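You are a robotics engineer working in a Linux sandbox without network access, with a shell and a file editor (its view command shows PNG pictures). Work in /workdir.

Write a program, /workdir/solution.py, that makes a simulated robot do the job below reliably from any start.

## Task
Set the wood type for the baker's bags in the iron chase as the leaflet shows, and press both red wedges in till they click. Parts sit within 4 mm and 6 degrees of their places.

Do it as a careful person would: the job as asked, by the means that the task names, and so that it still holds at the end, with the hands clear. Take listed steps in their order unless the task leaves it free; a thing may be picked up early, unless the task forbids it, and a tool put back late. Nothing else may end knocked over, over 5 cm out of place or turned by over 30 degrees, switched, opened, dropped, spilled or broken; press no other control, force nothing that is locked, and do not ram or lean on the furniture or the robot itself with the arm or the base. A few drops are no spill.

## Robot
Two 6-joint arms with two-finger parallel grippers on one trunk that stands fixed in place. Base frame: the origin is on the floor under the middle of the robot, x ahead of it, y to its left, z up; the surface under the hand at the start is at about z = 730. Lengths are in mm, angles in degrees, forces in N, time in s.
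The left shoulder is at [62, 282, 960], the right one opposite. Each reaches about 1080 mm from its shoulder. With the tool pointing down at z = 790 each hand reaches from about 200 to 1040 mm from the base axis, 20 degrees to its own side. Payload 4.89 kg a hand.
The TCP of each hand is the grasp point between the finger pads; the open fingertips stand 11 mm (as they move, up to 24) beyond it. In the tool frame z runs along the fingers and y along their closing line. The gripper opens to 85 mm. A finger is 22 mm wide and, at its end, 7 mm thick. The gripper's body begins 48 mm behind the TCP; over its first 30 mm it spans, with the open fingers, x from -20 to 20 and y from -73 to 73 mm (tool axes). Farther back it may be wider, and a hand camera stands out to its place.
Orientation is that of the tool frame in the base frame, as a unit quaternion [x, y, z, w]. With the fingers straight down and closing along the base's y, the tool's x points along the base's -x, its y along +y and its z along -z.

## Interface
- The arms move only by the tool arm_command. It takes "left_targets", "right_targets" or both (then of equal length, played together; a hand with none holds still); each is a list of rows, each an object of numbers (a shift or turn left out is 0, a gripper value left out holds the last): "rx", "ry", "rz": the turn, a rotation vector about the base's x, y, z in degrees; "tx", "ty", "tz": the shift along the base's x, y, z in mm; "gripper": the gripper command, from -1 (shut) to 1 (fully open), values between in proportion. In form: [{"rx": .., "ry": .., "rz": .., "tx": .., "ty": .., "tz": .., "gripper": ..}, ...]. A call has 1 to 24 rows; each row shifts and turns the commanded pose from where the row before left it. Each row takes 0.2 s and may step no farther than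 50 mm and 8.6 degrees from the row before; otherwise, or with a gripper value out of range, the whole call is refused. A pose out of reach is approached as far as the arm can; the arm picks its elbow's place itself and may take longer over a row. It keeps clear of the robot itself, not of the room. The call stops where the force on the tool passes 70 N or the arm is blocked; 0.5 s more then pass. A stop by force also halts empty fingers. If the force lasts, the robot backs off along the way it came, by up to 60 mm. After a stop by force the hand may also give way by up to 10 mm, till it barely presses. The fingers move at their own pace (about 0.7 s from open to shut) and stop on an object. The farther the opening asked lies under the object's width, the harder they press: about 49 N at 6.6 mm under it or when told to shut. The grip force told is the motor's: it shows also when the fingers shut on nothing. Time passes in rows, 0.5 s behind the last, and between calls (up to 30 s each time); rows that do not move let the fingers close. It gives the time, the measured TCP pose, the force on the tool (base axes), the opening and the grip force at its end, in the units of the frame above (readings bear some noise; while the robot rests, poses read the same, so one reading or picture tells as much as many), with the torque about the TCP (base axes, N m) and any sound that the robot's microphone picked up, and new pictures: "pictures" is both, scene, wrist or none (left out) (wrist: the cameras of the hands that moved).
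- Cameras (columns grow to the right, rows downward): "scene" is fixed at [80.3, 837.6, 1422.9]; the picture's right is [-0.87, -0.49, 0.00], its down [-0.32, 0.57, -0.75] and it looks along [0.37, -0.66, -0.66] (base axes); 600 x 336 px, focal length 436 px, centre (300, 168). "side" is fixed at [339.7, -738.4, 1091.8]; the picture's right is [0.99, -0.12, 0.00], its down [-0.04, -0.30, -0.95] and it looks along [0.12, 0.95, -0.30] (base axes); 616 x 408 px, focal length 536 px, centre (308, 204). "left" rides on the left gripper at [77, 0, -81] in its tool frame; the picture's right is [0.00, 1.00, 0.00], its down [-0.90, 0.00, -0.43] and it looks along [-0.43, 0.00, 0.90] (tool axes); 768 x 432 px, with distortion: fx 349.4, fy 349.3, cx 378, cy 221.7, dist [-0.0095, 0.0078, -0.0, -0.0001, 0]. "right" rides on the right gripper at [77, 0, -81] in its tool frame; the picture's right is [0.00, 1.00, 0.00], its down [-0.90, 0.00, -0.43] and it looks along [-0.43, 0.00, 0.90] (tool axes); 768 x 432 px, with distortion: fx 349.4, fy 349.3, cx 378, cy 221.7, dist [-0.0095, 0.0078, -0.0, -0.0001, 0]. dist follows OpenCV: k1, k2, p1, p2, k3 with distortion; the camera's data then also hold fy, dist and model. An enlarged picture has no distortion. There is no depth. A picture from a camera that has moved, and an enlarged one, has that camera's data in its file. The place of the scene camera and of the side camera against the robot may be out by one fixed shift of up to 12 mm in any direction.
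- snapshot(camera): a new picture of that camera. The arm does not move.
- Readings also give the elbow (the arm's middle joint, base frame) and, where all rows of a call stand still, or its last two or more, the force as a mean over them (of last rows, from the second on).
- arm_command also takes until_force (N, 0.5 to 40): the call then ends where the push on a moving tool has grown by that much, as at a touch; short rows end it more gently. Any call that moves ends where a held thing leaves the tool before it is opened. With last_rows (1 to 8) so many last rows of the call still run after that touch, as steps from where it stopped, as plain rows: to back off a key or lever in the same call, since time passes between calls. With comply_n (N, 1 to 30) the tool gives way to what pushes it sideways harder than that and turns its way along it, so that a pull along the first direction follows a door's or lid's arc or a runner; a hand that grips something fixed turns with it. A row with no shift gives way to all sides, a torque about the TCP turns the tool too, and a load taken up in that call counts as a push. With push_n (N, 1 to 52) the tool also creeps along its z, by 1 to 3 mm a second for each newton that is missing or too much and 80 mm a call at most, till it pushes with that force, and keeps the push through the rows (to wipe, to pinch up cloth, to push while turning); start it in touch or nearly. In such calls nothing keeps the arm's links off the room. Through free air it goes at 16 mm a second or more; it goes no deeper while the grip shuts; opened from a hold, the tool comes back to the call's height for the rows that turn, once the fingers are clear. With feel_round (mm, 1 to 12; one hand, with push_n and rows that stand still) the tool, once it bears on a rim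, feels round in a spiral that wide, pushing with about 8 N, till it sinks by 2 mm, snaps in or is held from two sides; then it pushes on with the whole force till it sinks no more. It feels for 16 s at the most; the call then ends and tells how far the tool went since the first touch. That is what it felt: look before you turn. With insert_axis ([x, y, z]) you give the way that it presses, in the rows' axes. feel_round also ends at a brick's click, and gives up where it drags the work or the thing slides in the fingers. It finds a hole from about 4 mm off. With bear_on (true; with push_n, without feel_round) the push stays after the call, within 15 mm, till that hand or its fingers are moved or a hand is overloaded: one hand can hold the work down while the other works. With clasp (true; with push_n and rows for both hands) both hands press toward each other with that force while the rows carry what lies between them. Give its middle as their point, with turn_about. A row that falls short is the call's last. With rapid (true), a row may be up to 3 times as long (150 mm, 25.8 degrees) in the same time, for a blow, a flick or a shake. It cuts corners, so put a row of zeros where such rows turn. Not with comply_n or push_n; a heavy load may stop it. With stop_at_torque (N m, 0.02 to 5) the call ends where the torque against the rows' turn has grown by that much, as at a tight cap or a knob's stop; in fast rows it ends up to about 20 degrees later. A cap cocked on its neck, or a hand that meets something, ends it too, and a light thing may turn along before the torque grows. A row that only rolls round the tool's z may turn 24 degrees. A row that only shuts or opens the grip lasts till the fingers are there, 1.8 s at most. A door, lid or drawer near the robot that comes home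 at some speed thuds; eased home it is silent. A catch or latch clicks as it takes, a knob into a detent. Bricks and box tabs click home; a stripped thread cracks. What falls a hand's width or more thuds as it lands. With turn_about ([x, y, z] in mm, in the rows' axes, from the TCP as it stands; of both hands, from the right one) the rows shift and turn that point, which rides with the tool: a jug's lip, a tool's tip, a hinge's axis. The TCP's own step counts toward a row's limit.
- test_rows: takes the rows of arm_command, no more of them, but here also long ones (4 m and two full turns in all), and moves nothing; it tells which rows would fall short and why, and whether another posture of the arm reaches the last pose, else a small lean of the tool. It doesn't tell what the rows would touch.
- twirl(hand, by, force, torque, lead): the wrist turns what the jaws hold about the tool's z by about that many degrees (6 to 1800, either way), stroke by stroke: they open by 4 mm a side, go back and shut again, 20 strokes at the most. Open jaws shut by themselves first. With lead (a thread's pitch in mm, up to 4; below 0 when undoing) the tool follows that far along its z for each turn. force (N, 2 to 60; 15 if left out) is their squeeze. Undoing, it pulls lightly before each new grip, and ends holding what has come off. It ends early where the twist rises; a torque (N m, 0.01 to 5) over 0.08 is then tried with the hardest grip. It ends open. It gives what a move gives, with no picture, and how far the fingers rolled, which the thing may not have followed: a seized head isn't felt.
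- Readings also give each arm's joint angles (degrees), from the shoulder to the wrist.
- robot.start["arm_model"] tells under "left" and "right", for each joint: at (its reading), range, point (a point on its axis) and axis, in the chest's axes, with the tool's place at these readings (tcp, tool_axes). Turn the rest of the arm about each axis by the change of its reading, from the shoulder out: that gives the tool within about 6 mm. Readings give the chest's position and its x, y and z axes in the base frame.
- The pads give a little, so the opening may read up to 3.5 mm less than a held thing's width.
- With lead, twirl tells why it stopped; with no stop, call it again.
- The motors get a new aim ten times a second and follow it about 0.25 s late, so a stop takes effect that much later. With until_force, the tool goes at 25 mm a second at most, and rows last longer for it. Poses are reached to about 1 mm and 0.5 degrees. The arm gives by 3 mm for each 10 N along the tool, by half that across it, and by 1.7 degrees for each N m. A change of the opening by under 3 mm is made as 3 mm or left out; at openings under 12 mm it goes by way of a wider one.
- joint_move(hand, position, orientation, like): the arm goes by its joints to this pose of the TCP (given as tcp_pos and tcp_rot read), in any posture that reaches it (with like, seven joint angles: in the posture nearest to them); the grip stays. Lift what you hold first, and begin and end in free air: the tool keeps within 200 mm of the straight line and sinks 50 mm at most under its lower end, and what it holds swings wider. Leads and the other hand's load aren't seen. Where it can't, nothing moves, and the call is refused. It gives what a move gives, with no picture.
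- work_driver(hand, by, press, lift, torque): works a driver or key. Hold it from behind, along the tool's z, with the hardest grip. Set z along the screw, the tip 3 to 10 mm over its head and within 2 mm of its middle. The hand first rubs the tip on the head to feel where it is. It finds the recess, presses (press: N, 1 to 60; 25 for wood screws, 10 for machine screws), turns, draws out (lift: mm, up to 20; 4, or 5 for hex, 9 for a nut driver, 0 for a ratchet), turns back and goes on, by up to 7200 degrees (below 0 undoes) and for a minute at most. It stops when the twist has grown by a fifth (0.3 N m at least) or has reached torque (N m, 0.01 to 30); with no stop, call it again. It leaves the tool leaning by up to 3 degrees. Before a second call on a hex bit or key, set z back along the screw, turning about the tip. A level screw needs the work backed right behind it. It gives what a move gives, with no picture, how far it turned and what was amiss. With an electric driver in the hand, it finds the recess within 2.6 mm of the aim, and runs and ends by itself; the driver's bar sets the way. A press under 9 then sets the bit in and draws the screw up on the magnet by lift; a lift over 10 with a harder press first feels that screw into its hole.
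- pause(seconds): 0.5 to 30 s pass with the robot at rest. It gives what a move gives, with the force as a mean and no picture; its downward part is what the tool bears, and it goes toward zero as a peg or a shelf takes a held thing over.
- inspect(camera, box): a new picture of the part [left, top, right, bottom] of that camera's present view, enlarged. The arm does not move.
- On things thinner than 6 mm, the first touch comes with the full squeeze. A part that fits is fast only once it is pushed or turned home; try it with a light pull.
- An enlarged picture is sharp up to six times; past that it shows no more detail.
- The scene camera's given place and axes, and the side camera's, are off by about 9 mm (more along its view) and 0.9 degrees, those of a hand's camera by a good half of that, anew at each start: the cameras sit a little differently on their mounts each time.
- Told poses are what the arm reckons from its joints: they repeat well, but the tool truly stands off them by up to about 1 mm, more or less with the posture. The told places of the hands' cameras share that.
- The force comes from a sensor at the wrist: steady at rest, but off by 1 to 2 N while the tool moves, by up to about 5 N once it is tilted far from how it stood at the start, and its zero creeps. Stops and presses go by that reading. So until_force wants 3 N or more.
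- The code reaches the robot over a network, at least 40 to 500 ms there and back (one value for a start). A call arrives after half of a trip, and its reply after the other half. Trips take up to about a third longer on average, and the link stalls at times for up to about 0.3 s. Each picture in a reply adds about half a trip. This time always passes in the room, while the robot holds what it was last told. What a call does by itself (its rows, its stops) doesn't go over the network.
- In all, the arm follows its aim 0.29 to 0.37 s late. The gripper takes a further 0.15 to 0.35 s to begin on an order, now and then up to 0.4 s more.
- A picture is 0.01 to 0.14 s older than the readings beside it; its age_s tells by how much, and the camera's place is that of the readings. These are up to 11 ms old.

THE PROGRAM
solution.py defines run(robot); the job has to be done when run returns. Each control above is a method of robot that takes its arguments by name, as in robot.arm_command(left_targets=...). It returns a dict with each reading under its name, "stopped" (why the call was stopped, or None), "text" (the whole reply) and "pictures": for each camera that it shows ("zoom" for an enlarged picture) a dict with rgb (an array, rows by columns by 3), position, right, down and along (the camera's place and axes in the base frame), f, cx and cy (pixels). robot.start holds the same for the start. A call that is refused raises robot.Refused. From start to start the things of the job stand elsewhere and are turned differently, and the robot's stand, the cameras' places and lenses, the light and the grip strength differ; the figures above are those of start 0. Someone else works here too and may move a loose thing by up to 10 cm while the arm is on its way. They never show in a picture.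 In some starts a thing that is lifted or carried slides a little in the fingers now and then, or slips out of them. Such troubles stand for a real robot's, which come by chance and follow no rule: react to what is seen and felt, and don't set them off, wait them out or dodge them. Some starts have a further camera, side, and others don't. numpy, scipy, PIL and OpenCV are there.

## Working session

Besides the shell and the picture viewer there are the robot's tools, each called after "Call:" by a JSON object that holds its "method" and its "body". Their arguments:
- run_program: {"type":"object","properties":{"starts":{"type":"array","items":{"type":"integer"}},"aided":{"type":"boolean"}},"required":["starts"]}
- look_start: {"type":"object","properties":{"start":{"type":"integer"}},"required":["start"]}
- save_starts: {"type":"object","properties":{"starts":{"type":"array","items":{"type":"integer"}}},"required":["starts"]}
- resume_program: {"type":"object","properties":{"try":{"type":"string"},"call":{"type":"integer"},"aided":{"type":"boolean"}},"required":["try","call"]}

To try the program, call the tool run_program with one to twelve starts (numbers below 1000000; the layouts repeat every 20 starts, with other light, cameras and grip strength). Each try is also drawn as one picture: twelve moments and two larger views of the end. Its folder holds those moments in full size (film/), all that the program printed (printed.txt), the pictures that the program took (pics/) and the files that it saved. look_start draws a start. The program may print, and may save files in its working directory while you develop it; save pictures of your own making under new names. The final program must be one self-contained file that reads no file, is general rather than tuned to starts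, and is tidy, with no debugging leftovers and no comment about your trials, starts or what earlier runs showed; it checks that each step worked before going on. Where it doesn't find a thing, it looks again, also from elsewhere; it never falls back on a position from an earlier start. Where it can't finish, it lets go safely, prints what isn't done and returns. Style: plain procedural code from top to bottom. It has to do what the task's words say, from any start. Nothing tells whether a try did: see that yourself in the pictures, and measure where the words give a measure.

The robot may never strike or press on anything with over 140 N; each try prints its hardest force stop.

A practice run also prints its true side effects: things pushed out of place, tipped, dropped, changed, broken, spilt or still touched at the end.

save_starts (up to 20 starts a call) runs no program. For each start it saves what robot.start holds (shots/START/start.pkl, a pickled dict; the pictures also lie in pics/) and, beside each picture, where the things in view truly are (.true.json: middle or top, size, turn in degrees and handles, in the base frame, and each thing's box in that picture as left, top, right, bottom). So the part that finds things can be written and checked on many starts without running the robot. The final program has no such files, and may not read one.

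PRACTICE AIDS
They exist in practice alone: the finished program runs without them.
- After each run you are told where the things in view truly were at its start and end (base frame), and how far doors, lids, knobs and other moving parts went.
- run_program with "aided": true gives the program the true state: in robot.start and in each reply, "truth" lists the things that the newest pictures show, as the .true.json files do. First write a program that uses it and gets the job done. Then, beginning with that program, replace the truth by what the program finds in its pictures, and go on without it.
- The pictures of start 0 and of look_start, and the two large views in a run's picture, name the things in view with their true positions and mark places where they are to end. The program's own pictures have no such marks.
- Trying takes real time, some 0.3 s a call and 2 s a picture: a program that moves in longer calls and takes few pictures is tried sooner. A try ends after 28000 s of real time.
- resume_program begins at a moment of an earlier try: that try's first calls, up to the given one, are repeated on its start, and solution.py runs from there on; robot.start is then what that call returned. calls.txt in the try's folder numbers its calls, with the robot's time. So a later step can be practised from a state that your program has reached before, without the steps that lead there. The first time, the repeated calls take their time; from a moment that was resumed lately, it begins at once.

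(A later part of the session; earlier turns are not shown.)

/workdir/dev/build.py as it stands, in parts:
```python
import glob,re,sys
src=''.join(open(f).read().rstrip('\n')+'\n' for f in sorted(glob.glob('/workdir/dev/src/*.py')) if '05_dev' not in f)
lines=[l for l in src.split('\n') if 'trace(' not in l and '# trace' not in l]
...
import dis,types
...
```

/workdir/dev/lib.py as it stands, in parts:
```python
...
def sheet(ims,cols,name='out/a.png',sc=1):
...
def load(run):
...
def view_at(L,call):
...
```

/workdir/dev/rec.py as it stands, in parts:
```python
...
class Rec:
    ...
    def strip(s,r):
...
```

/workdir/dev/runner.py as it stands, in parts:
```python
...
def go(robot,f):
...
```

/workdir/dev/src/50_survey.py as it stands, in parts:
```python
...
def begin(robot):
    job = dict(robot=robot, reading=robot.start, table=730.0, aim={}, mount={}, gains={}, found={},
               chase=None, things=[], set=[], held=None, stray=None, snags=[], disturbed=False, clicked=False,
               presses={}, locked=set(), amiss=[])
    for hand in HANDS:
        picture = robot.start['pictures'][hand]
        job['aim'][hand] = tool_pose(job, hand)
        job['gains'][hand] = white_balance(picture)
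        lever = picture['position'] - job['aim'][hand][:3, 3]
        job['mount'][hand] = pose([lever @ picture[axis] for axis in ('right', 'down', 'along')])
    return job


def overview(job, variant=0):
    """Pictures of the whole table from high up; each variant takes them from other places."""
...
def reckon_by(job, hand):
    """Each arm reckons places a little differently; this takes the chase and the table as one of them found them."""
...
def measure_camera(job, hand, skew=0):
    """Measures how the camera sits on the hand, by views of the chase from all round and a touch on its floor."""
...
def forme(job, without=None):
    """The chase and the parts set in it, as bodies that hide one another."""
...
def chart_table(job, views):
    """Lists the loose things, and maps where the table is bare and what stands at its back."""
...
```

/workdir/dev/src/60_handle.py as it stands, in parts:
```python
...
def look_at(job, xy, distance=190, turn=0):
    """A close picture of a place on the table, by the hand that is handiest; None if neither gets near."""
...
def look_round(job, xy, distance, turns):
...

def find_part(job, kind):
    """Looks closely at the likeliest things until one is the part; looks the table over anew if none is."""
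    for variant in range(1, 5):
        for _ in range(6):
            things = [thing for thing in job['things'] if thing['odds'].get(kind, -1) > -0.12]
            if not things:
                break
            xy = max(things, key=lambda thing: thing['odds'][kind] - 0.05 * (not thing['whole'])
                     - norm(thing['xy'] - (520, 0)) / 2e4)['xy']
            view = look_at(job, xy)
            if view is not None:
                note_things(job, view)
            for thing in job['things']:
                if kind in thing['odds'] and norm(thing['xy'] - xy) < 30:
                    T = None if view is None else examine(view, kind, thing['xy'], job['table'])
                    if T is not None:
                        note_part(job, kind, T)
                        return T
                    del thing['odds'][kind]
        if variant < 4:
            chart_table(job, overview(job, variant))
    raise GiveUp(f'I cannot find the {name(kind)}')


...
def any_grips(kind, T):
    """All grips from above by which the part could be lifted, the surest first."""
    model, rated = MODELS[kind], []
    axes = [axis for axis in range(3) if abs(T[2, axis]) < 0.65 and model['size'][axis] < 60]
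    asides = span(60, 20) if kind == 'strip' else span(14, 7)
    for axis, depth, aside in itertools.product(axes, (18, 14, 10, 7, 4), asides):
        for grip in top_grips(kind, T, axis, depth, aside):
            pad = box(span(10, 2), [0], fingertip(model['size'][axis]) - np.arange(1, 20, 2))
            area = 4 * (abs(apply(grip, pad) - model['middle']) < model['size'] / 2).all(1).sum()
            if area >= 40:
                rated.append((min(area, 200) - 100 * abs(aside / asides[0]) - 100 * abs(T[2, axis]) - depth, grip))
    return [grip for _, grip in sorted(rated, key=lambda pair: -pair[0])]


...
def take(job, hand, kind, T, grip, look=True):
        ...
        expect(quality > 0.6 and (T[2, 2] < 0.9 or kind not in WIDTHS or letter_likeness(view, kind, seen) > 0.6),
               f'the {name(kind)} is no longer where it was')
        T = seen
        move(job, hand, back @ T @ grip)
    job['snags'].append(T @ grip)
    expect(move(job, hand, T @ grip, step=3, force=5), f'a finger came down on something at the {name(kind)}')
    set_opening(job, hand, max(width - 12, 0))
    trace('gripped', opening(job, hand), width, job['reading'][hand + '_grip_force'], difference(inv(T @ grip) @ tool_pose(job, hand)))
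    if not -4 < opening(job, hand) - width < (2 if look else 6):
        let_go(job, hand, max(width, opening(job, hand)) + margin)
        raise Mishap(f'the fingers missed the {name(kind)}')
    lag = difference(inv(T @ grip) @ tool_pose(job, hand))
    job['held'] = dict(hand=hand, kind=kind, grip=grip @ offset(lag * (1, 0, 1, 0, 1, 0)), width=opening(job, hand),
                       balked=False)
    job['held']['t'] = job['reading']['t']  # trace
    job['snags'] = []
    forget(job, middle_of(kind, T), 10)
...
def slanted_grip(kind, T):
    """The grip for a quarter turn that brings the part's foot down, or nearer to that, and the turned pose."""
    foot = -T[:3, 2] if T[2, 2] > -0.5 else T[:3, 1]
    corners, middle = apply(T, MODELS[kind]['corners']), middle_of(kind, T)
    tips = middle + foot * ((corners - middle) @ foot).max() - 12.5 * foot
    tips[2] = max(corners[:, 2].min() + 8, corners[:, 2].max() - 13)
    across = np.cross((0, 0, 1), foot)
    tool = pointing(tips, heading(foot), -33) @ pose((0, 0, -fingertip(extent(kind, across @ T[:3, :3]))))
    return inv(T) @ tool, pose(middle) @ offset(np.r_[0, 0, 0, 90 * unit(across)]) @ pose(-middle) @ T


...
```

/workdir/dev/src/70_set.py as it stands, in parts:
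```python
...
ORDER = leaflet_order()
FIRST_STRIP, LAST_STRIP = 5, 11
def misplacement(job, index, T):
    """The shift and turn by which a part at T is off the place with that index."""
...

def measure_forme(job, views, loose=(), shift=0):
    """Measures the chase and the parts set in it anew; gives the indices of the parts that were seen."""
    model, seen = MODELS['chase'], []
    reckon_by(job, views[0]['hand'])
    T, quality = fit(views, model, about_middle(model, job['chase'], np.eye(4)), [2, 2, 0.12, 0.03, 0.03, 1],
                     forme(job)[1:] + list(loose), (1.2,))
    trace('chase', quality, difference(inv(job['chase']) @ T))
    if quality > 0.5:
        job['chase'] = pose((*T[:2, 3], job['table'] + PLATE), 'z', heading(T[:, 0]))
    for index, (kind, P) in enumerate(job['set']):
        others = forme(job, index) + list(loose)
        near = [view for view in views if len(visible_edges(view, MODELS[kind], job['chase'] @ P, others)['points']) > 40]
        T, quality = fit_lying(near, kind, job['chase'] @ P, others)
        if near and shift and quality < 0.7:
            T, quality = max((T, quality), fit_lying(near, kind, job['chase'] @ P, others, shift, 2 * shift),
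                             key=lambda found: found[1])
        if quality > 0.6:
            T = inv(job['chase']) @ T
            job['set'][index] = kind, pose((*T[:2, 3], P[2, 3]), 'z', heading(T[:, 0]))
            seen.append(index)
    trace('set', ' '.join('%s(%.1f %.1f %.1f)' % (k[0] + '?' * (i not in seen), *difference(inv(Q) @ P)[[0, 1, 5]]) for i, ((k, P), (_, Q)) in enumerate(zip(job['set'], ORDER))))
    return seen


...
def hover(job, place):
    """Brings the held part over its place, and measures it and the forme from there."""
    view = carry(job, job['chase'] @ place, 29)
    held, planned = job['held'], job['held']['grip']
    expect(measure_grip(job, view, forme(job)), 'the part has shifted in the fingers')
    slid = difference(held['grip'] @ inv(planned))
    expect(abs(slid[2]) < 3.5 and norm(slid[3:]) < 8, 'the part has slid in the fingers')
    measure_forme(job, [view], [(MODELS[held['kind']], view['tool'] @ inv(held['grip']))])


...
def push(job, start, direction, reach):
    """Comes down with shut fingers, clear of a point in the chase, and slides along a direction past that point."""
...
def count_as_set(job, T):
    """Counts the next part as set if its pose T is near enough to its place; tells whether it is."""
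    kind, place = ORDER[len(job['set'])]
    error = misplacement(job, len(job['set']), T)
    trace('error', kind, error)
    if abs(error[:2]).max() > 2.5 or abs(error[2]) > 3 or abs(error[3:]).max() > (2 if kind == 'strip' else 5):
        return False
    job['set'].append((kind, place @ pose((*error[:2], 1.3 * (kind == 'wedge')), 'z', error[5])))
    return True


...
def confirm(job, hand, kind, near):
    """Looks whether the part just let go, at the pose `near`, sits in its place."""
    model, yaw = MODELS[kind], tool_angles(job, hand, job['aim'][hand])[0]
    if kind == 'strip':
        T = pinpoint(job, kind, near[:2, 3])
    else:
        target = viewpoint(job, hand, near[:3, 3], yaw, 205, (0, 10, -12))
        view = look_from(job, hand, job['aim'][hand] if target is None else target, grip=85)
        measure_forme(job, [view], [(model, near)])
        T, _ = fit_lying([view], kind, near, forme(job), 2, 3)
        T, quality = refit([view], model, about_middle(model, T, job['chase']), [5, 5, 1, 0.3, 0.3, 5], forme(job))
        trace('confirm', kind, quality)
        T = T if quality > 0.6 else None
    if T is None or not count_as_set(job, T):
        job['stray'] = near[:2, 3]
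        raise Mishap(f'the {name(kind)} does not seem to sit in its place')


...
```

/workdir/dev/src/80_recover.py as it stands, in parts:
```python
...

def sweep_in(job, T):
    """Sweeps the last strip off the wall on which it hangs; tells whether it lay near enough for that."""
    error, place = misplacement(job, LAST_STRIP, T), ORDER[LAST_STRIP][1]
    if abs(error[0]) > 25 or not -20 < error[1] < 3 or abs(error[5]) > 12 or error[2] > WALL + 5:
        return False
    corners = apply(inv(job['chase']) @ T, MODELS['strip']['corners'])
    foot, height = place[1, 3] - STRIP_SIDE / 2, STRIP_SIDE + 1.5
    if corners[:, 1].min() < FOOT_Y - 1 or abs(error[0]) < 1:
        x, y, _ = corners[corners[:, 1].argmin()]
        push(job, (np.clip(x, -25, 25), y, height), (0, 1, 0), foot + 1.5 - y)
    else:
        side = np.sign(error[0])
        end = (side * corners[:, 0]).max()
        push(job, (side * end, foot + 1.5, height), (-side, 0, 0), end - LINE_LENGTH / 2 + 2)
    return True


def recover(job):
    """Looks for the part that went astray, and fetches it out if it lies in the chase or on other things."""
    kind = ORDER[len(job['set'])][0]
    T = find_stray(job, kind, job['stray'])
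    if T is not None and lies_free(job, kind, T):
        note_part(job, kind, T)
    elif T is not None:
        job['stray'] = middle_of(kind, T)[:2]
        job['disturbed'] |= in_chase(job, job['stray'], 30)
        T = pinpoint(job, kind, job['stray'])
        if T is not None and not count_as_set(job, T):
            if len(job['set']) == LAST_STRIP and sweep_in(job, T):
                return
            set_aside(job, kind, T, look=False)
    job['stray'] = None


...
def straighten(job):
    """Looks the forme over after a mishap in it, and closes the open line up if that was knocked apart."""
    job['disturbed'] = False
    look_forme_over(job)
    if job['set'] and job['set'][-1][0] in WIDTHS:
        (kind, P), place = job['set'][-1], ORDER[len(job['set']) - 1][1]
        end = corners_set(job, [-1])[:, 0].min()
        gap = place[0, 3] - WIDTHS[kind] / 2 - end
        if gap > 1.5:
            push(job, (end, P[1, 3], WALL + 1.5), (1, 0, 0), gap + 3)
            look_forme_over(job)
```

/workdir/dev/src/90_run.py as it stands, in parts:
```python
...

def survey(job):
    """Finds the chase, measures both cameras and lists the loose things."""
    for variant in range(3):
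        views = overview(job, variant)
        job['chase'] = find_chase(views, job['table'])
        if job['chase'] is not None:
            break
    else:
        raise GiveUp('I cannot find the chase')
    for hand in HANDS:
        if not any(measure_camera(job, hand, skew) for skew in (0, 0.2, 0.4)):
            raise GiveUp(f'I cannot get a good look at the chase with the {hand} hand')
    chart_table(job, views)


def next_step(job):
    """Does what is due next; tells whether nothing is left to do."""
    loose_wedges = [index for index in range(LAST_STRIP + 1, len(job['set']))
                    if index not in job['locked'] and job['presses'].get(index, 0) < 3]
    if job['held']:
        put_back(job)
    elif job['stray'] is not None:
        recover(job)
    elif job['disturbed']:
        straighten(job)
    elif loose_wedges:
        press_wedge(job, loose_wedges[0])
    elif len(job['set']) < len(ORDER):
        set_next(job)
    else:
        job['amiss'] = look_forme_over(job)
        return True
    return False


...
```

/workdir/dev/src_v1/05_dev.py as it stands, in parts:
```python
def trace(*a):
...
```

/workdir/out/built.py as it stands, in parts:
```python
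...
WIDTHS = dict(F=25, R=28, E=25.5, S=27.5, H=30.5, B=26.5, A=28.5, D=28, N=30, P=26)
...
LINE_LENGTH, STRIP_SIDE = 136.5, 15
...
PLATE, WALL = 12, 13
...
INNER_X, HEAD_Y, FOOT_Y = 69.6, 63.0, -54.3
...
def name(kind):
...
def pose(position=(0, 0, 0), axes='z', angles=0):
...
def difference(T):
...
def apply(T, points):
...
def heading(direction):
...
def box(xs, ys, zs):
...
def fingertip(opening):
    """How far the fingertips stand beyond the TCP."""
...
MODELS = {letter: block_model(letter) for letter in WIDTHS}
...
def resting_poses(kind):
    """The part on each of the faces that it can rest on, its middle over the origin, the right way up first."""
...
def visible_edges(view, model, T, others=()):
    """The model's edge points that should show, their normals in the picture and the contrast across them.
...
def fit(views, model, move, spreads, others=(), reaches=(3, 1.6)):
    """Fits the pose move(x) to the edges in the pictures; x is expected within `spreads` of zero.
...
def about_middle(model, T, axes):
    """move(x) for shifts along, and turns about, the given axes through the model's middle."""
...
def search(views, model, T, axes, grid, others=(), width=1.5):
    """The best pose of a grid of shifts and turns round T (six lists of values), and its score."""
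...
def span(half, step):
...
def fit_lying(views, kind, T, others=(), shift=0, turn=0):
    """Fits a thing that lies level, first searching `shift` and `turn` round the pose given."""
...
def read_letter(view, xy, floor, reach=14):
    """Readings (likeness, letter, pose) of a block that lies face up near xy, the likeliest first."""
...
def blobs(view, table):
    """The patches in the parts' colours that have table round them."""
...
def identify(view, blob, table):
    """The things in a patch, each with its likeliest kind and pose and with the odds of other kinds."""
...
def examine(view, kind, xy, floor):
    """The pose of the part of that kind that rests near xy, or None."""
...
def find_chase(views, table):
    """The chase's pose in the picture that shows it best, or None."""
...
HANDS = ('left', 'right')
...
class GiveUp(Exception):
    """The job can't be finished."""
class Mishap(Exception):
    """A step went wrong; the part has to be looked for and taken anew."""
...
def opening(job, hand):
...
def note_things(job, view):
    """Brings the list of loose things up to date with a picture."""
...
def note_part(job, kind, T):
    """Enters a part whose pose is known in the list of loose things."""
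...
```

View /workdir/out/a.png

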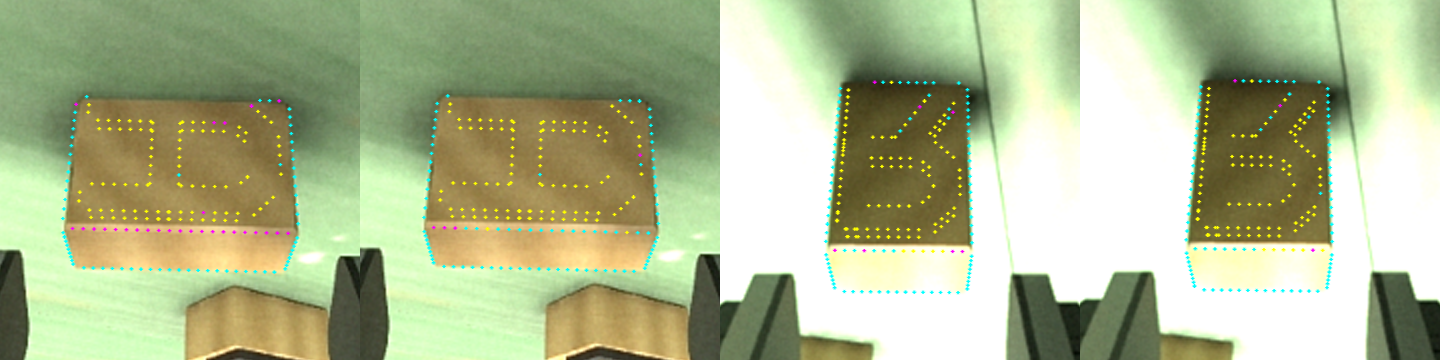

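```bash
cd /workdir && awk -F'[][]' '($2>=209 && $2<=222)' runs/013_start5/trace.txt | cut -c1-150; cat > dev/ed.py <<'E'
import re
def sub(f,a,b):
    s=open('/workdir/dev/src/'+f).read()
    assert s.count(a)>=1,(f,a)
    open('/workdir/dev/src/'+f,'w').write(s.replace(a,b))
def fn(f,name,new):
    s=open('/workdir/dev/src/'+f).read()+'\n\n'
    m=re.search(r'^def %s\(.*?\n\n\n+'%name,s,flags=re.S|re.M); assert m,name
    s=s[:m.start()]+(new.strip('\n')+'\n\n\n' if new else '')+s[m.end():]
    open('/workdir/dev/src/'+f,'w').write(s.rstrip('\n')+'\n')
E
python - <<'E'
import sys; sys.path.insert(0,'/workdir/dev')
from ed import *
fn('30_find.py','examine','')
f='60_handle.py'
sub(f,'def find_part(','''def examine(job, view, kind, xy):
    """The pose of the part of that kind that rests near xy, or None. A block that has tumbled is seen all round."""
    views, rests = [view], resting_poses(kind)
    if kind in WIDTHS:
        likeness, letter, T = read_letter(view, xy, job['table'])[0]
        T, quality = fit_lying(views, letter, T, (), 2, 6)
        trace('examine', kind, 'read', letter, likeness, quality, difference(T))
        if likeness > 0.72 and quality > 0.7:
            return T if letter == kind else None
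        views += look_round(job, xy, 190, (-115, 115))
    grid = [span(10, 2), span(10, 2), [0], [0], [0], span(15, 3 if kind == 'strip' else 6)]
    guesses = [search(views, MODELS[kind], pose((*xy, job['table']), 'z', yaw) @ rest, np.eye(4), grid)
               for rest in rests for yaw in range(0, 360, 30)]
    fits = [fit_lying(views, kind, T) for T, _ in sorted(guesses, key=lambda guess: -guess[1])[:12]]
    T, quality = max(fits, key=lambda found: found[1])
    trace('examine', kind, [(round(q, 2), round(t[2, 2])) for t, q in fits], difference(T))
    if kind in WIDTHS and T[2, 2] > 0.7:
        readings = [read_letter(view, T[:2, 3], job['table'], 4)[0] for view in views]
        quality *= max(readings, key=lambda reading: reading[0])[1] == kind
    return T if quality > 0.62 else None


def find_part(''')
sub(f,"examine(view, kind, thing['xy'], job['table'])","examine(job, view, kind, thing['xy'])")
sub(f,"""            pad = box(span(10, 2), [0], fingertip(model['size'][axis]) - np.arange(1, 20, 2))
            area = 4 * (abs(apply(grip, pad) - model['middle']) < model['size'] / 2).all(1).sum()
""","""            pad = apply(grip, box(span(10, 2), [0], fingertip(model['size'][axis]) - np.arange(1, 20, 2)))
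            area = 4 * (np.insert(pad, 3, 1, axis=1) @ model['planes'][0].T < 0).all(1).sum()
""")
sub(f,"asides = span(60, 20) if","asides = span(52.5, 17.5) if")
sub(f,"(18, 14, 10, 7, 4)","(18, 14, 10, 8, 6, 4)")
sub(f,"    if not -4 < opening(job, hand) - width < (2 if look else 6):","    if abs(opening(job, hand) - width + 1) > (3 if look else 7):")
sub(f,"foot = -T[:3, 2] if T[2, 2] > -0.5 else T[:3, 1]","foot = -T[:3, 2] if T[2, 2] > -0.5 else T[:3, int(kind == 'wedge')]")
f='70_set.py'
fn(f,'measure_forme','''
def measure_chase(job, views, loose=()):
    """Measures the chase's place as the hand that took the pictures reckons it now; tells whether it is seen."""
    model = MODELS['chase']
    reckon_by(job, views[0]['hand'])
    T, quality = fit(views, model, about_middle(model, job['chase'], np.eye(4)), [2, 2, 0.12, 0.03, 0.03, 1],
                     forme(job)[1:] + list(loose), (1.2,))
    trace('chase', quality, difference(inv(job['chase']) @ T))
    if quality > 0.55:
        job['chase'] = pose((*T[:2, 3], job['chase'][2, 3]), 'z', heading(T[:, 0]))
    return quality > 0.55


def measure_parts(job, views, loose=(), shift=0):
    """Measures the parts set in the chase anew, searching `shift` round them; gives the indices of those seen."""
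    seen = []
    for index, (kind, P) in enumerate(job['set']):
        last, others = job['chase'] @ P, forme(job, index) + list(loose)
        near = [view for view in views if len(visible_edges(view, MODELS[kind], last, others)['points']) > 40]
        fits = [fit_lying(near, kind, last, others)]
        if near and shift and fits[0][1] < 0.7:
            fits.append(fit_lying(near, kind, last, others, shift, 2 * shift))
        T, quality = max(fits, key=lambda found: found[1])
        if quality > 0.6:
            T = inv(job['chase']) @ T
            job['set'][index] = kind, pose((*T[:2, 3], P[2, 3]), 'z', heading(T[:, 0]))
            seen.append(index)
    trace('set', ' '.join('%s(%.1f %.1f %.1f)' % (k[0] + '?' * (i not in seen), *difference(inv(Q) @ P)[[0, 1, 5]]) for i, ((k, P), (_, Q)) in enumerate(zip(job['set'], ORDER))))
    return seen
''')
sub(f,"""    measure_forme(job, [view], [(MODELS[held['kind']], view['tool'] @ inv(held['grip']))])""",
"""    in_hand = [(MODELS[held['kind']], view['tool'] @ inv(held['grip']))]
    if not measure_chase(job, [view], in_hand) and job['checked'] != len(job['set']):
        job['disturbed'] = True
        raise Mishap('the chase does not seem to be where it was')
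    measure_parts(job, [view], in_hand)""")
sub(f,"        measure_forme(job, [view], [(model, near)])\n","        measure_chase(job, [view], [(model, near)])\n        measure_parts(job, [view], [(model, near)])\n")
sub(f,"    if abs(error[:2]).max() > 2.5 or abs(error[2]) > 3 or abs(error[3:]).max() > (2 if kind == 'strip' else 5):",
"    if (abs(error) > ((2.5, 2.5, 4, 14, 2.5, 2.5) if kind == 'strip' else (2.5, 2.5, 3, 6, 6, 5))).any():")
f='80_recover.py'
fn(f,'sweep_in','''
def sweep_in(job, T):
    """Sweeps a strip off the wall that it hangs on, or up to its line; tells whether it lay near enough for that."""
    index = len(job['set'])
    error, foot = misplacement(job, index, T), ORDER[index][1][1, 3] - STRIP_SIDE / 2
    if abs(error[0]) > 25 or not -25 < error[1] < 3 or abs(error[5]) > 12 or error[2] > WALL + 5:
        return False
    corners, over = apply(inv(job['chase']) @ T, MODELS['strip']['corners']), STRIP_SIDE + 1.5
    x, y, _ = corners[corners[:, 1].argmin()]
    if y < FOOT_Y - 1 or error[2] < 4 or abs(error[0]) < 0.8:
        push(job, (np.clip(x, -25, 25), y, 7 if index == FIRST_STRIP else over), (0, 1, 0), foot + 3 - y)
    else:
        side = np.sign(error[0])
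        x, y, _ = corners[corners[:, 0] * side > 0].mean(0)
        push(job, (x + side, min(y, foot + 1.5), over), (-side, 0, 0), abs(x) - LINE_LENGTH / 2 + 3)
    return True
''')
sub(f,"if len(job['set']) == LAST_STRIP and sweep_in(job, T):","if kind == 'strip' and sweep_in(job, T):")
fn(f,'look_forme_over','''
def find_chase_again(job):
    """Looks from high up whether the chase has been moved, and where to."""
    views = look_round(job, job['chase'][:2, 3], 340, (-40, 40))
    grid = [span(120, 6), span(120, 6), [0], [0], [0], span(16, 4)]
    T, _ = search(views, MODELS['chase'], job['chase'], np.eye(4), grid, forme(job)[1:], 4)
    T, quality = fit_lying(views, 'chase', T, forme(dict(job, chase=T))[1:], 6, 4)
    change = pose((*T[:2, 3], job['chase'][2, 3]), 'z', heading(T[:, 0])) @ inv(job['chase'])
    trace('again', quality, difference(inv(job['chase']) @ T))
    if quality > 0.55:
        job['found'] = {hand: change @ chase for hand, chase in job['found'].items()}
        reckon_by(job, views[0]['hand'])


def look_forme_over(job):
    """Measures the chase and all that is set; gives the indices of the parts that are not seen in their places."""
    for last_look in (False, True):
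        views = look_round(job, job['chase'][:2, 3], 225, (-90, 0, 90))
        if measure_chase(job, views) or last_look:
            break
        find_chase_again(job)
    seen = measure_parts(job, views, shift=12)
    errors = [misplacement(job, index, job['chase'] @ P) for index, (_, P) in enumerate(job['set'])]
    return [index for index, off in enumerate(errors) if index not in seen or norm(off[:2]) > 4 or abs(off[5]) > 6]
''')
sub(f,"    job['disturbed'] = False\n","    job['disturbed'], job['checked'] = False, len(job['set'])\n")
sub('50_survey.py',"""held=None, stray=None, snags=[], disturbed=False, clicked=False,
               presses={}, locked=set(), amiss=[])""","""held=None, stray=None, snags=[], disturbed=False, checked=None,
               clicked=False, presses={}, locked=set(), amiss=[])""")
fn('90_run.py','survey','''
def survey(job):
    """Finds the chase, measures both cameras by it and lists the loose things."""
    table, mounts = job['table'], job['mount']
    for attempt in range(4):
        job['table'], job['mount'] = table, dict(mounts)
        views = overview(job, attempt)
        job['chase'] = find_chase(views, table)
        if job['chase'] is not None and all(measure_camera(job, hand, 0.13 * attempt) for hand in HANDS):
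            if norm(job['found']['left'][:3, 3] - job['found']['right'][:3, 3]) < 4:
                return chart_table(job, views)
    raise GiveUp('I cannot get a good look at the chase')
''')
E
python dev/build.py out/built.py; cat > dev/t8.py <<'E'
import sys,re,time; sys.path.insert(0,'dev')
from lib import *
import lib
L=load('013_start6')
# re-finding: pretend the chase was known 90 mm elsewhere
for c0 in (44,760):
    cs=[c for c in range(c0-6,c0+3) if L[c][2].get('pictures')][:2]
    j,v=view_at(L,cs[0]);vs=[view_at(L,c)[1] for c in cs];true=j['chase']
    for d in ((70,-60,0),(-30,90,0)):
        j['chase']=pose(d)@true@pose(axes='z',angles=7);j['found']={h:j['chase'] for h in HANDS}
        lib.look_round=lambda *a:vs
        t=time.time();find_chase_again(j);print(cs,difference(inv(true)@j['chase']),time.time()-t)
E
python dev/t8.py
```

```text
[209] down [-0.21  0.19  0.12  0.06  0.32  0.23]
[216] examine R read R 0.90 0.98 [557.03 465.84 730.11   0.     0.   -92.89]
[218] take R left 0.99 [ 0.27 -0.29  0.01 -0.   -0.    0.04]
[221] gripped 42.10 42.00 39.00 [ 0.11 -0.24  0.43 -0.08  0.08 -0.09]
undefined []
unused ['run']
long [351, 562] 1768
again 0.88 [ 36.16 -85.15   0.02  -0.    -0.    -6.98]
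[41, 42] [-0.13 -0.44  0.    0.    0.    0.02] 1.278304100036621
again 0.88 [12.6  93.58  0.02 -0.   -0.   -6.98]
[41, 42] [-0.13 -0.44  0.    0.    0.    0.02] 0.8986332416534424
again 0.92 [ 36.16 -84.92  -0.04  -0.     0.    -7.02]
[759, 760] [-0.17 -0.21  0.    0.    0.   -0.02] 0.9846010208129883
again 0.92 [12.65 93.81 -0.07 -0.   -0.   -7.02]
[759, 760] [-0.11 -0.21  0.    0.    0.   -0.02] 0.737656831741333
```

```bash
cd /workdir && python - <<'E'
import sys,re,time; sys.path.insert(0,'dev')
from lib import *
L=load('013_start5')
for c in range(210,218):
    j=L[c][3]
    print(c,list(L[c][2].get('pictures') or []),L[c][2]['left_tcp_pos'],L[c][2]['right_tcp_pos'],[(t['kind'],t['xy'].round(),{k:round(v,2) for k,v in t['odds'].items() if k=='R'}) for t in j['things'] if norm(t['xy']-(558,168))<70])
c=[c for c in range(210,216) if L[c][2].get('pictures')][0]
j,v=view_at(L,c)
for b in blobs(v,j['table']):
    if norm(b['xy']-(558,168))<70: print(b,[(t['kind'],t['xy'],t['odds'].get('R')) for t in identify(v,b,j['table'])])
sheet([np.uint8(np.clip(v['rgb'],0,255))],1)
E
```

```text
210 [] [390.3, 469.5, 989.9] [484.2, 170.3, 786.4] [('B', array([618., 168.]), {'R': -0.45})]
211 [] [390.3, 469.5, 989.9] [484.3, 170.6, 798.6] [('B', array([618., 168.]), {'R': -0.45})]
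212 [] [390.3, 469.5, 989.9] [484.2, 170.2, 826.0] [('B', array([618., 168.]), {'R': -0.45})]
213 [] [390.3, 469.5, 989.9] [484.0, 170.1, 879.9] [('B', array([618., 168.]), {'R': -0.45})]
214 [] [390.5, 469.3, 989.9] [389.3, -470.6, 989.5] [('B', array([618., 168.]), {'R': -0.45})]
215 ['left'] [495.2, 166.7, 831.0] [389.3, -470.9, 989.4] [('B', array([618., 168.]), {'R': -0.45})]
216 ['left'] [566.1, 467.9, 831.5] [389.4, -470.6, 989.4] [('B', array([618., 168.]), {'R': -0.45})]
217 [] [557.3, 465.9, 825.4] [389.4, -470.6, 989.4] [('B', array([618., 168.]), {'R': -0.45})]
{'family': 'block', 'xy': array([588.29, 167.83]), 'yaw': 3.6522226333618164, 'length': 95.8050308227539, 'whole': np.False_} [('B', array([618.  , 170.27]), -0.0637255311012268)]
```

View /workdir/out/a.png

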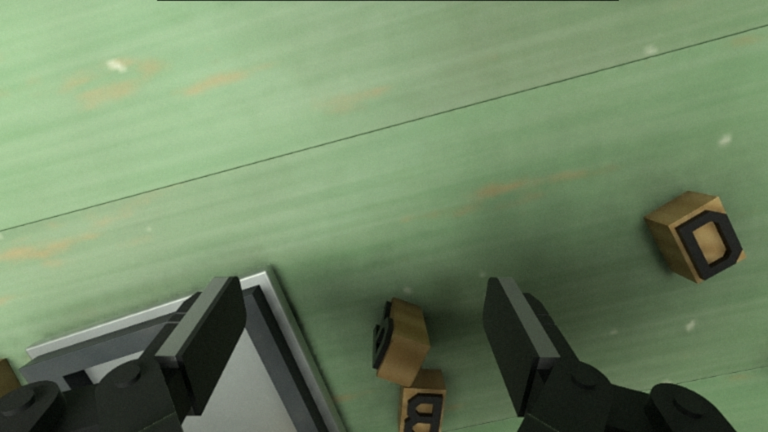

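```bash
cd /workdir && python - <<'E'
import sys; sys.path.insert(0,'/workdir/dev')
from ed import *
fn('30_find.py','identify','''
def identify(view, blob, table):
    """The things in a patch, each with its likeliest kind and pose and with the odds of other kinds."""
    family, xy, yaw, things = blob['family'], blob['xy'], blob['yaw'], []
    if family != 'block':
        T = pose((*xy, table), 'z', yaw) @ resting_poses(family)[int(family == 'wedge')]
        return [dict(blob, kind=family, pose=T, odds={family: 0})]
    readings = read_letter(view, xy, table, max(14, blob['length'] // 2 - 12))
    for best, letter, T in readings:
        if best > 0.72 and all(norm(T[:2, 3] - thing['xy']) > 23 for thing in things):
            odds = {other: likeness - best for likeness, other, near in readings if norm(near[:2, 3] - T[:2, 3]) < 12}
            things.append(dict(blob, xy=T[:2, 3], kind=letter, pose=T, odds=odds))
    end = blob['length'] / 2 - 20
    for along in (-end, end) if blob['length'] > 72 else (0,):
        T = pose((*xy, table), 'z', yaw + 90) @ pose((0, along, 0))
        if all(norm(T[:2, 3] - thing['xy']) > 30 for thing in things):
            things.append(dict(blob, xy=T[:2, 3], kind='D', pose=T, odds=dict.fromkeys(WIDTHS, -0.1)))
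    return things
''')
fn('60_handle.py','find_part','''
def find_part(job, kind):
    """Looks closely at the likeliest things until one is the part; looks the table over anew if none is."""
    family = 'block' if kind in WIDTHS else kind
    for variant, doubt in enumerate((0.12, 0.12, 0.25, 2, 2)):
        if variant:
            chart_table(job, overview(job, variant))
        tried = []
        for _ in range(14):
            things = [thing for thing in job['things'] if thing['family'] == family
                      and thing['odds'].get(kind, -1) > -doubt and all(norm(thing['xy'] - xy) > 12 for xy in tried)]
            if not things:
                break
            xy = max(things, key=lambda thing: thing['odds'].get(kind, -1) - 0.05 * (not thing['whole'])
                     - norm(thing['xy'] - (520, 0)) / 2e4)['xy']
            tried.append(xy)
            view = look_at(job, xy)
            if view is None:
                continue
            note_things(job, view)
            for thing in [thing for thing in job['things'] if thing['family'] == family]:
                if norm(thing['xy'] - xy) < 30:
                    tried.append(thing['xy'])
                    T = examine(job, view, kind, thing['xy'])
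                    if T is not None:
                        note_part(job, kind, T)
                        return T
    raise GiveUp(f'I cannot find the {name(kind)}')
''')
E
python dev/build.py out/built.py; cat > solution.py <<'E'
import sys; sys.path.insert(0,'/workdir/dev')
from runner import go
import lib
def run(robot): go(robot,lib.run_job)
E
```

```text
undefined []
unused ['run']
long [351, 568] 1779
```

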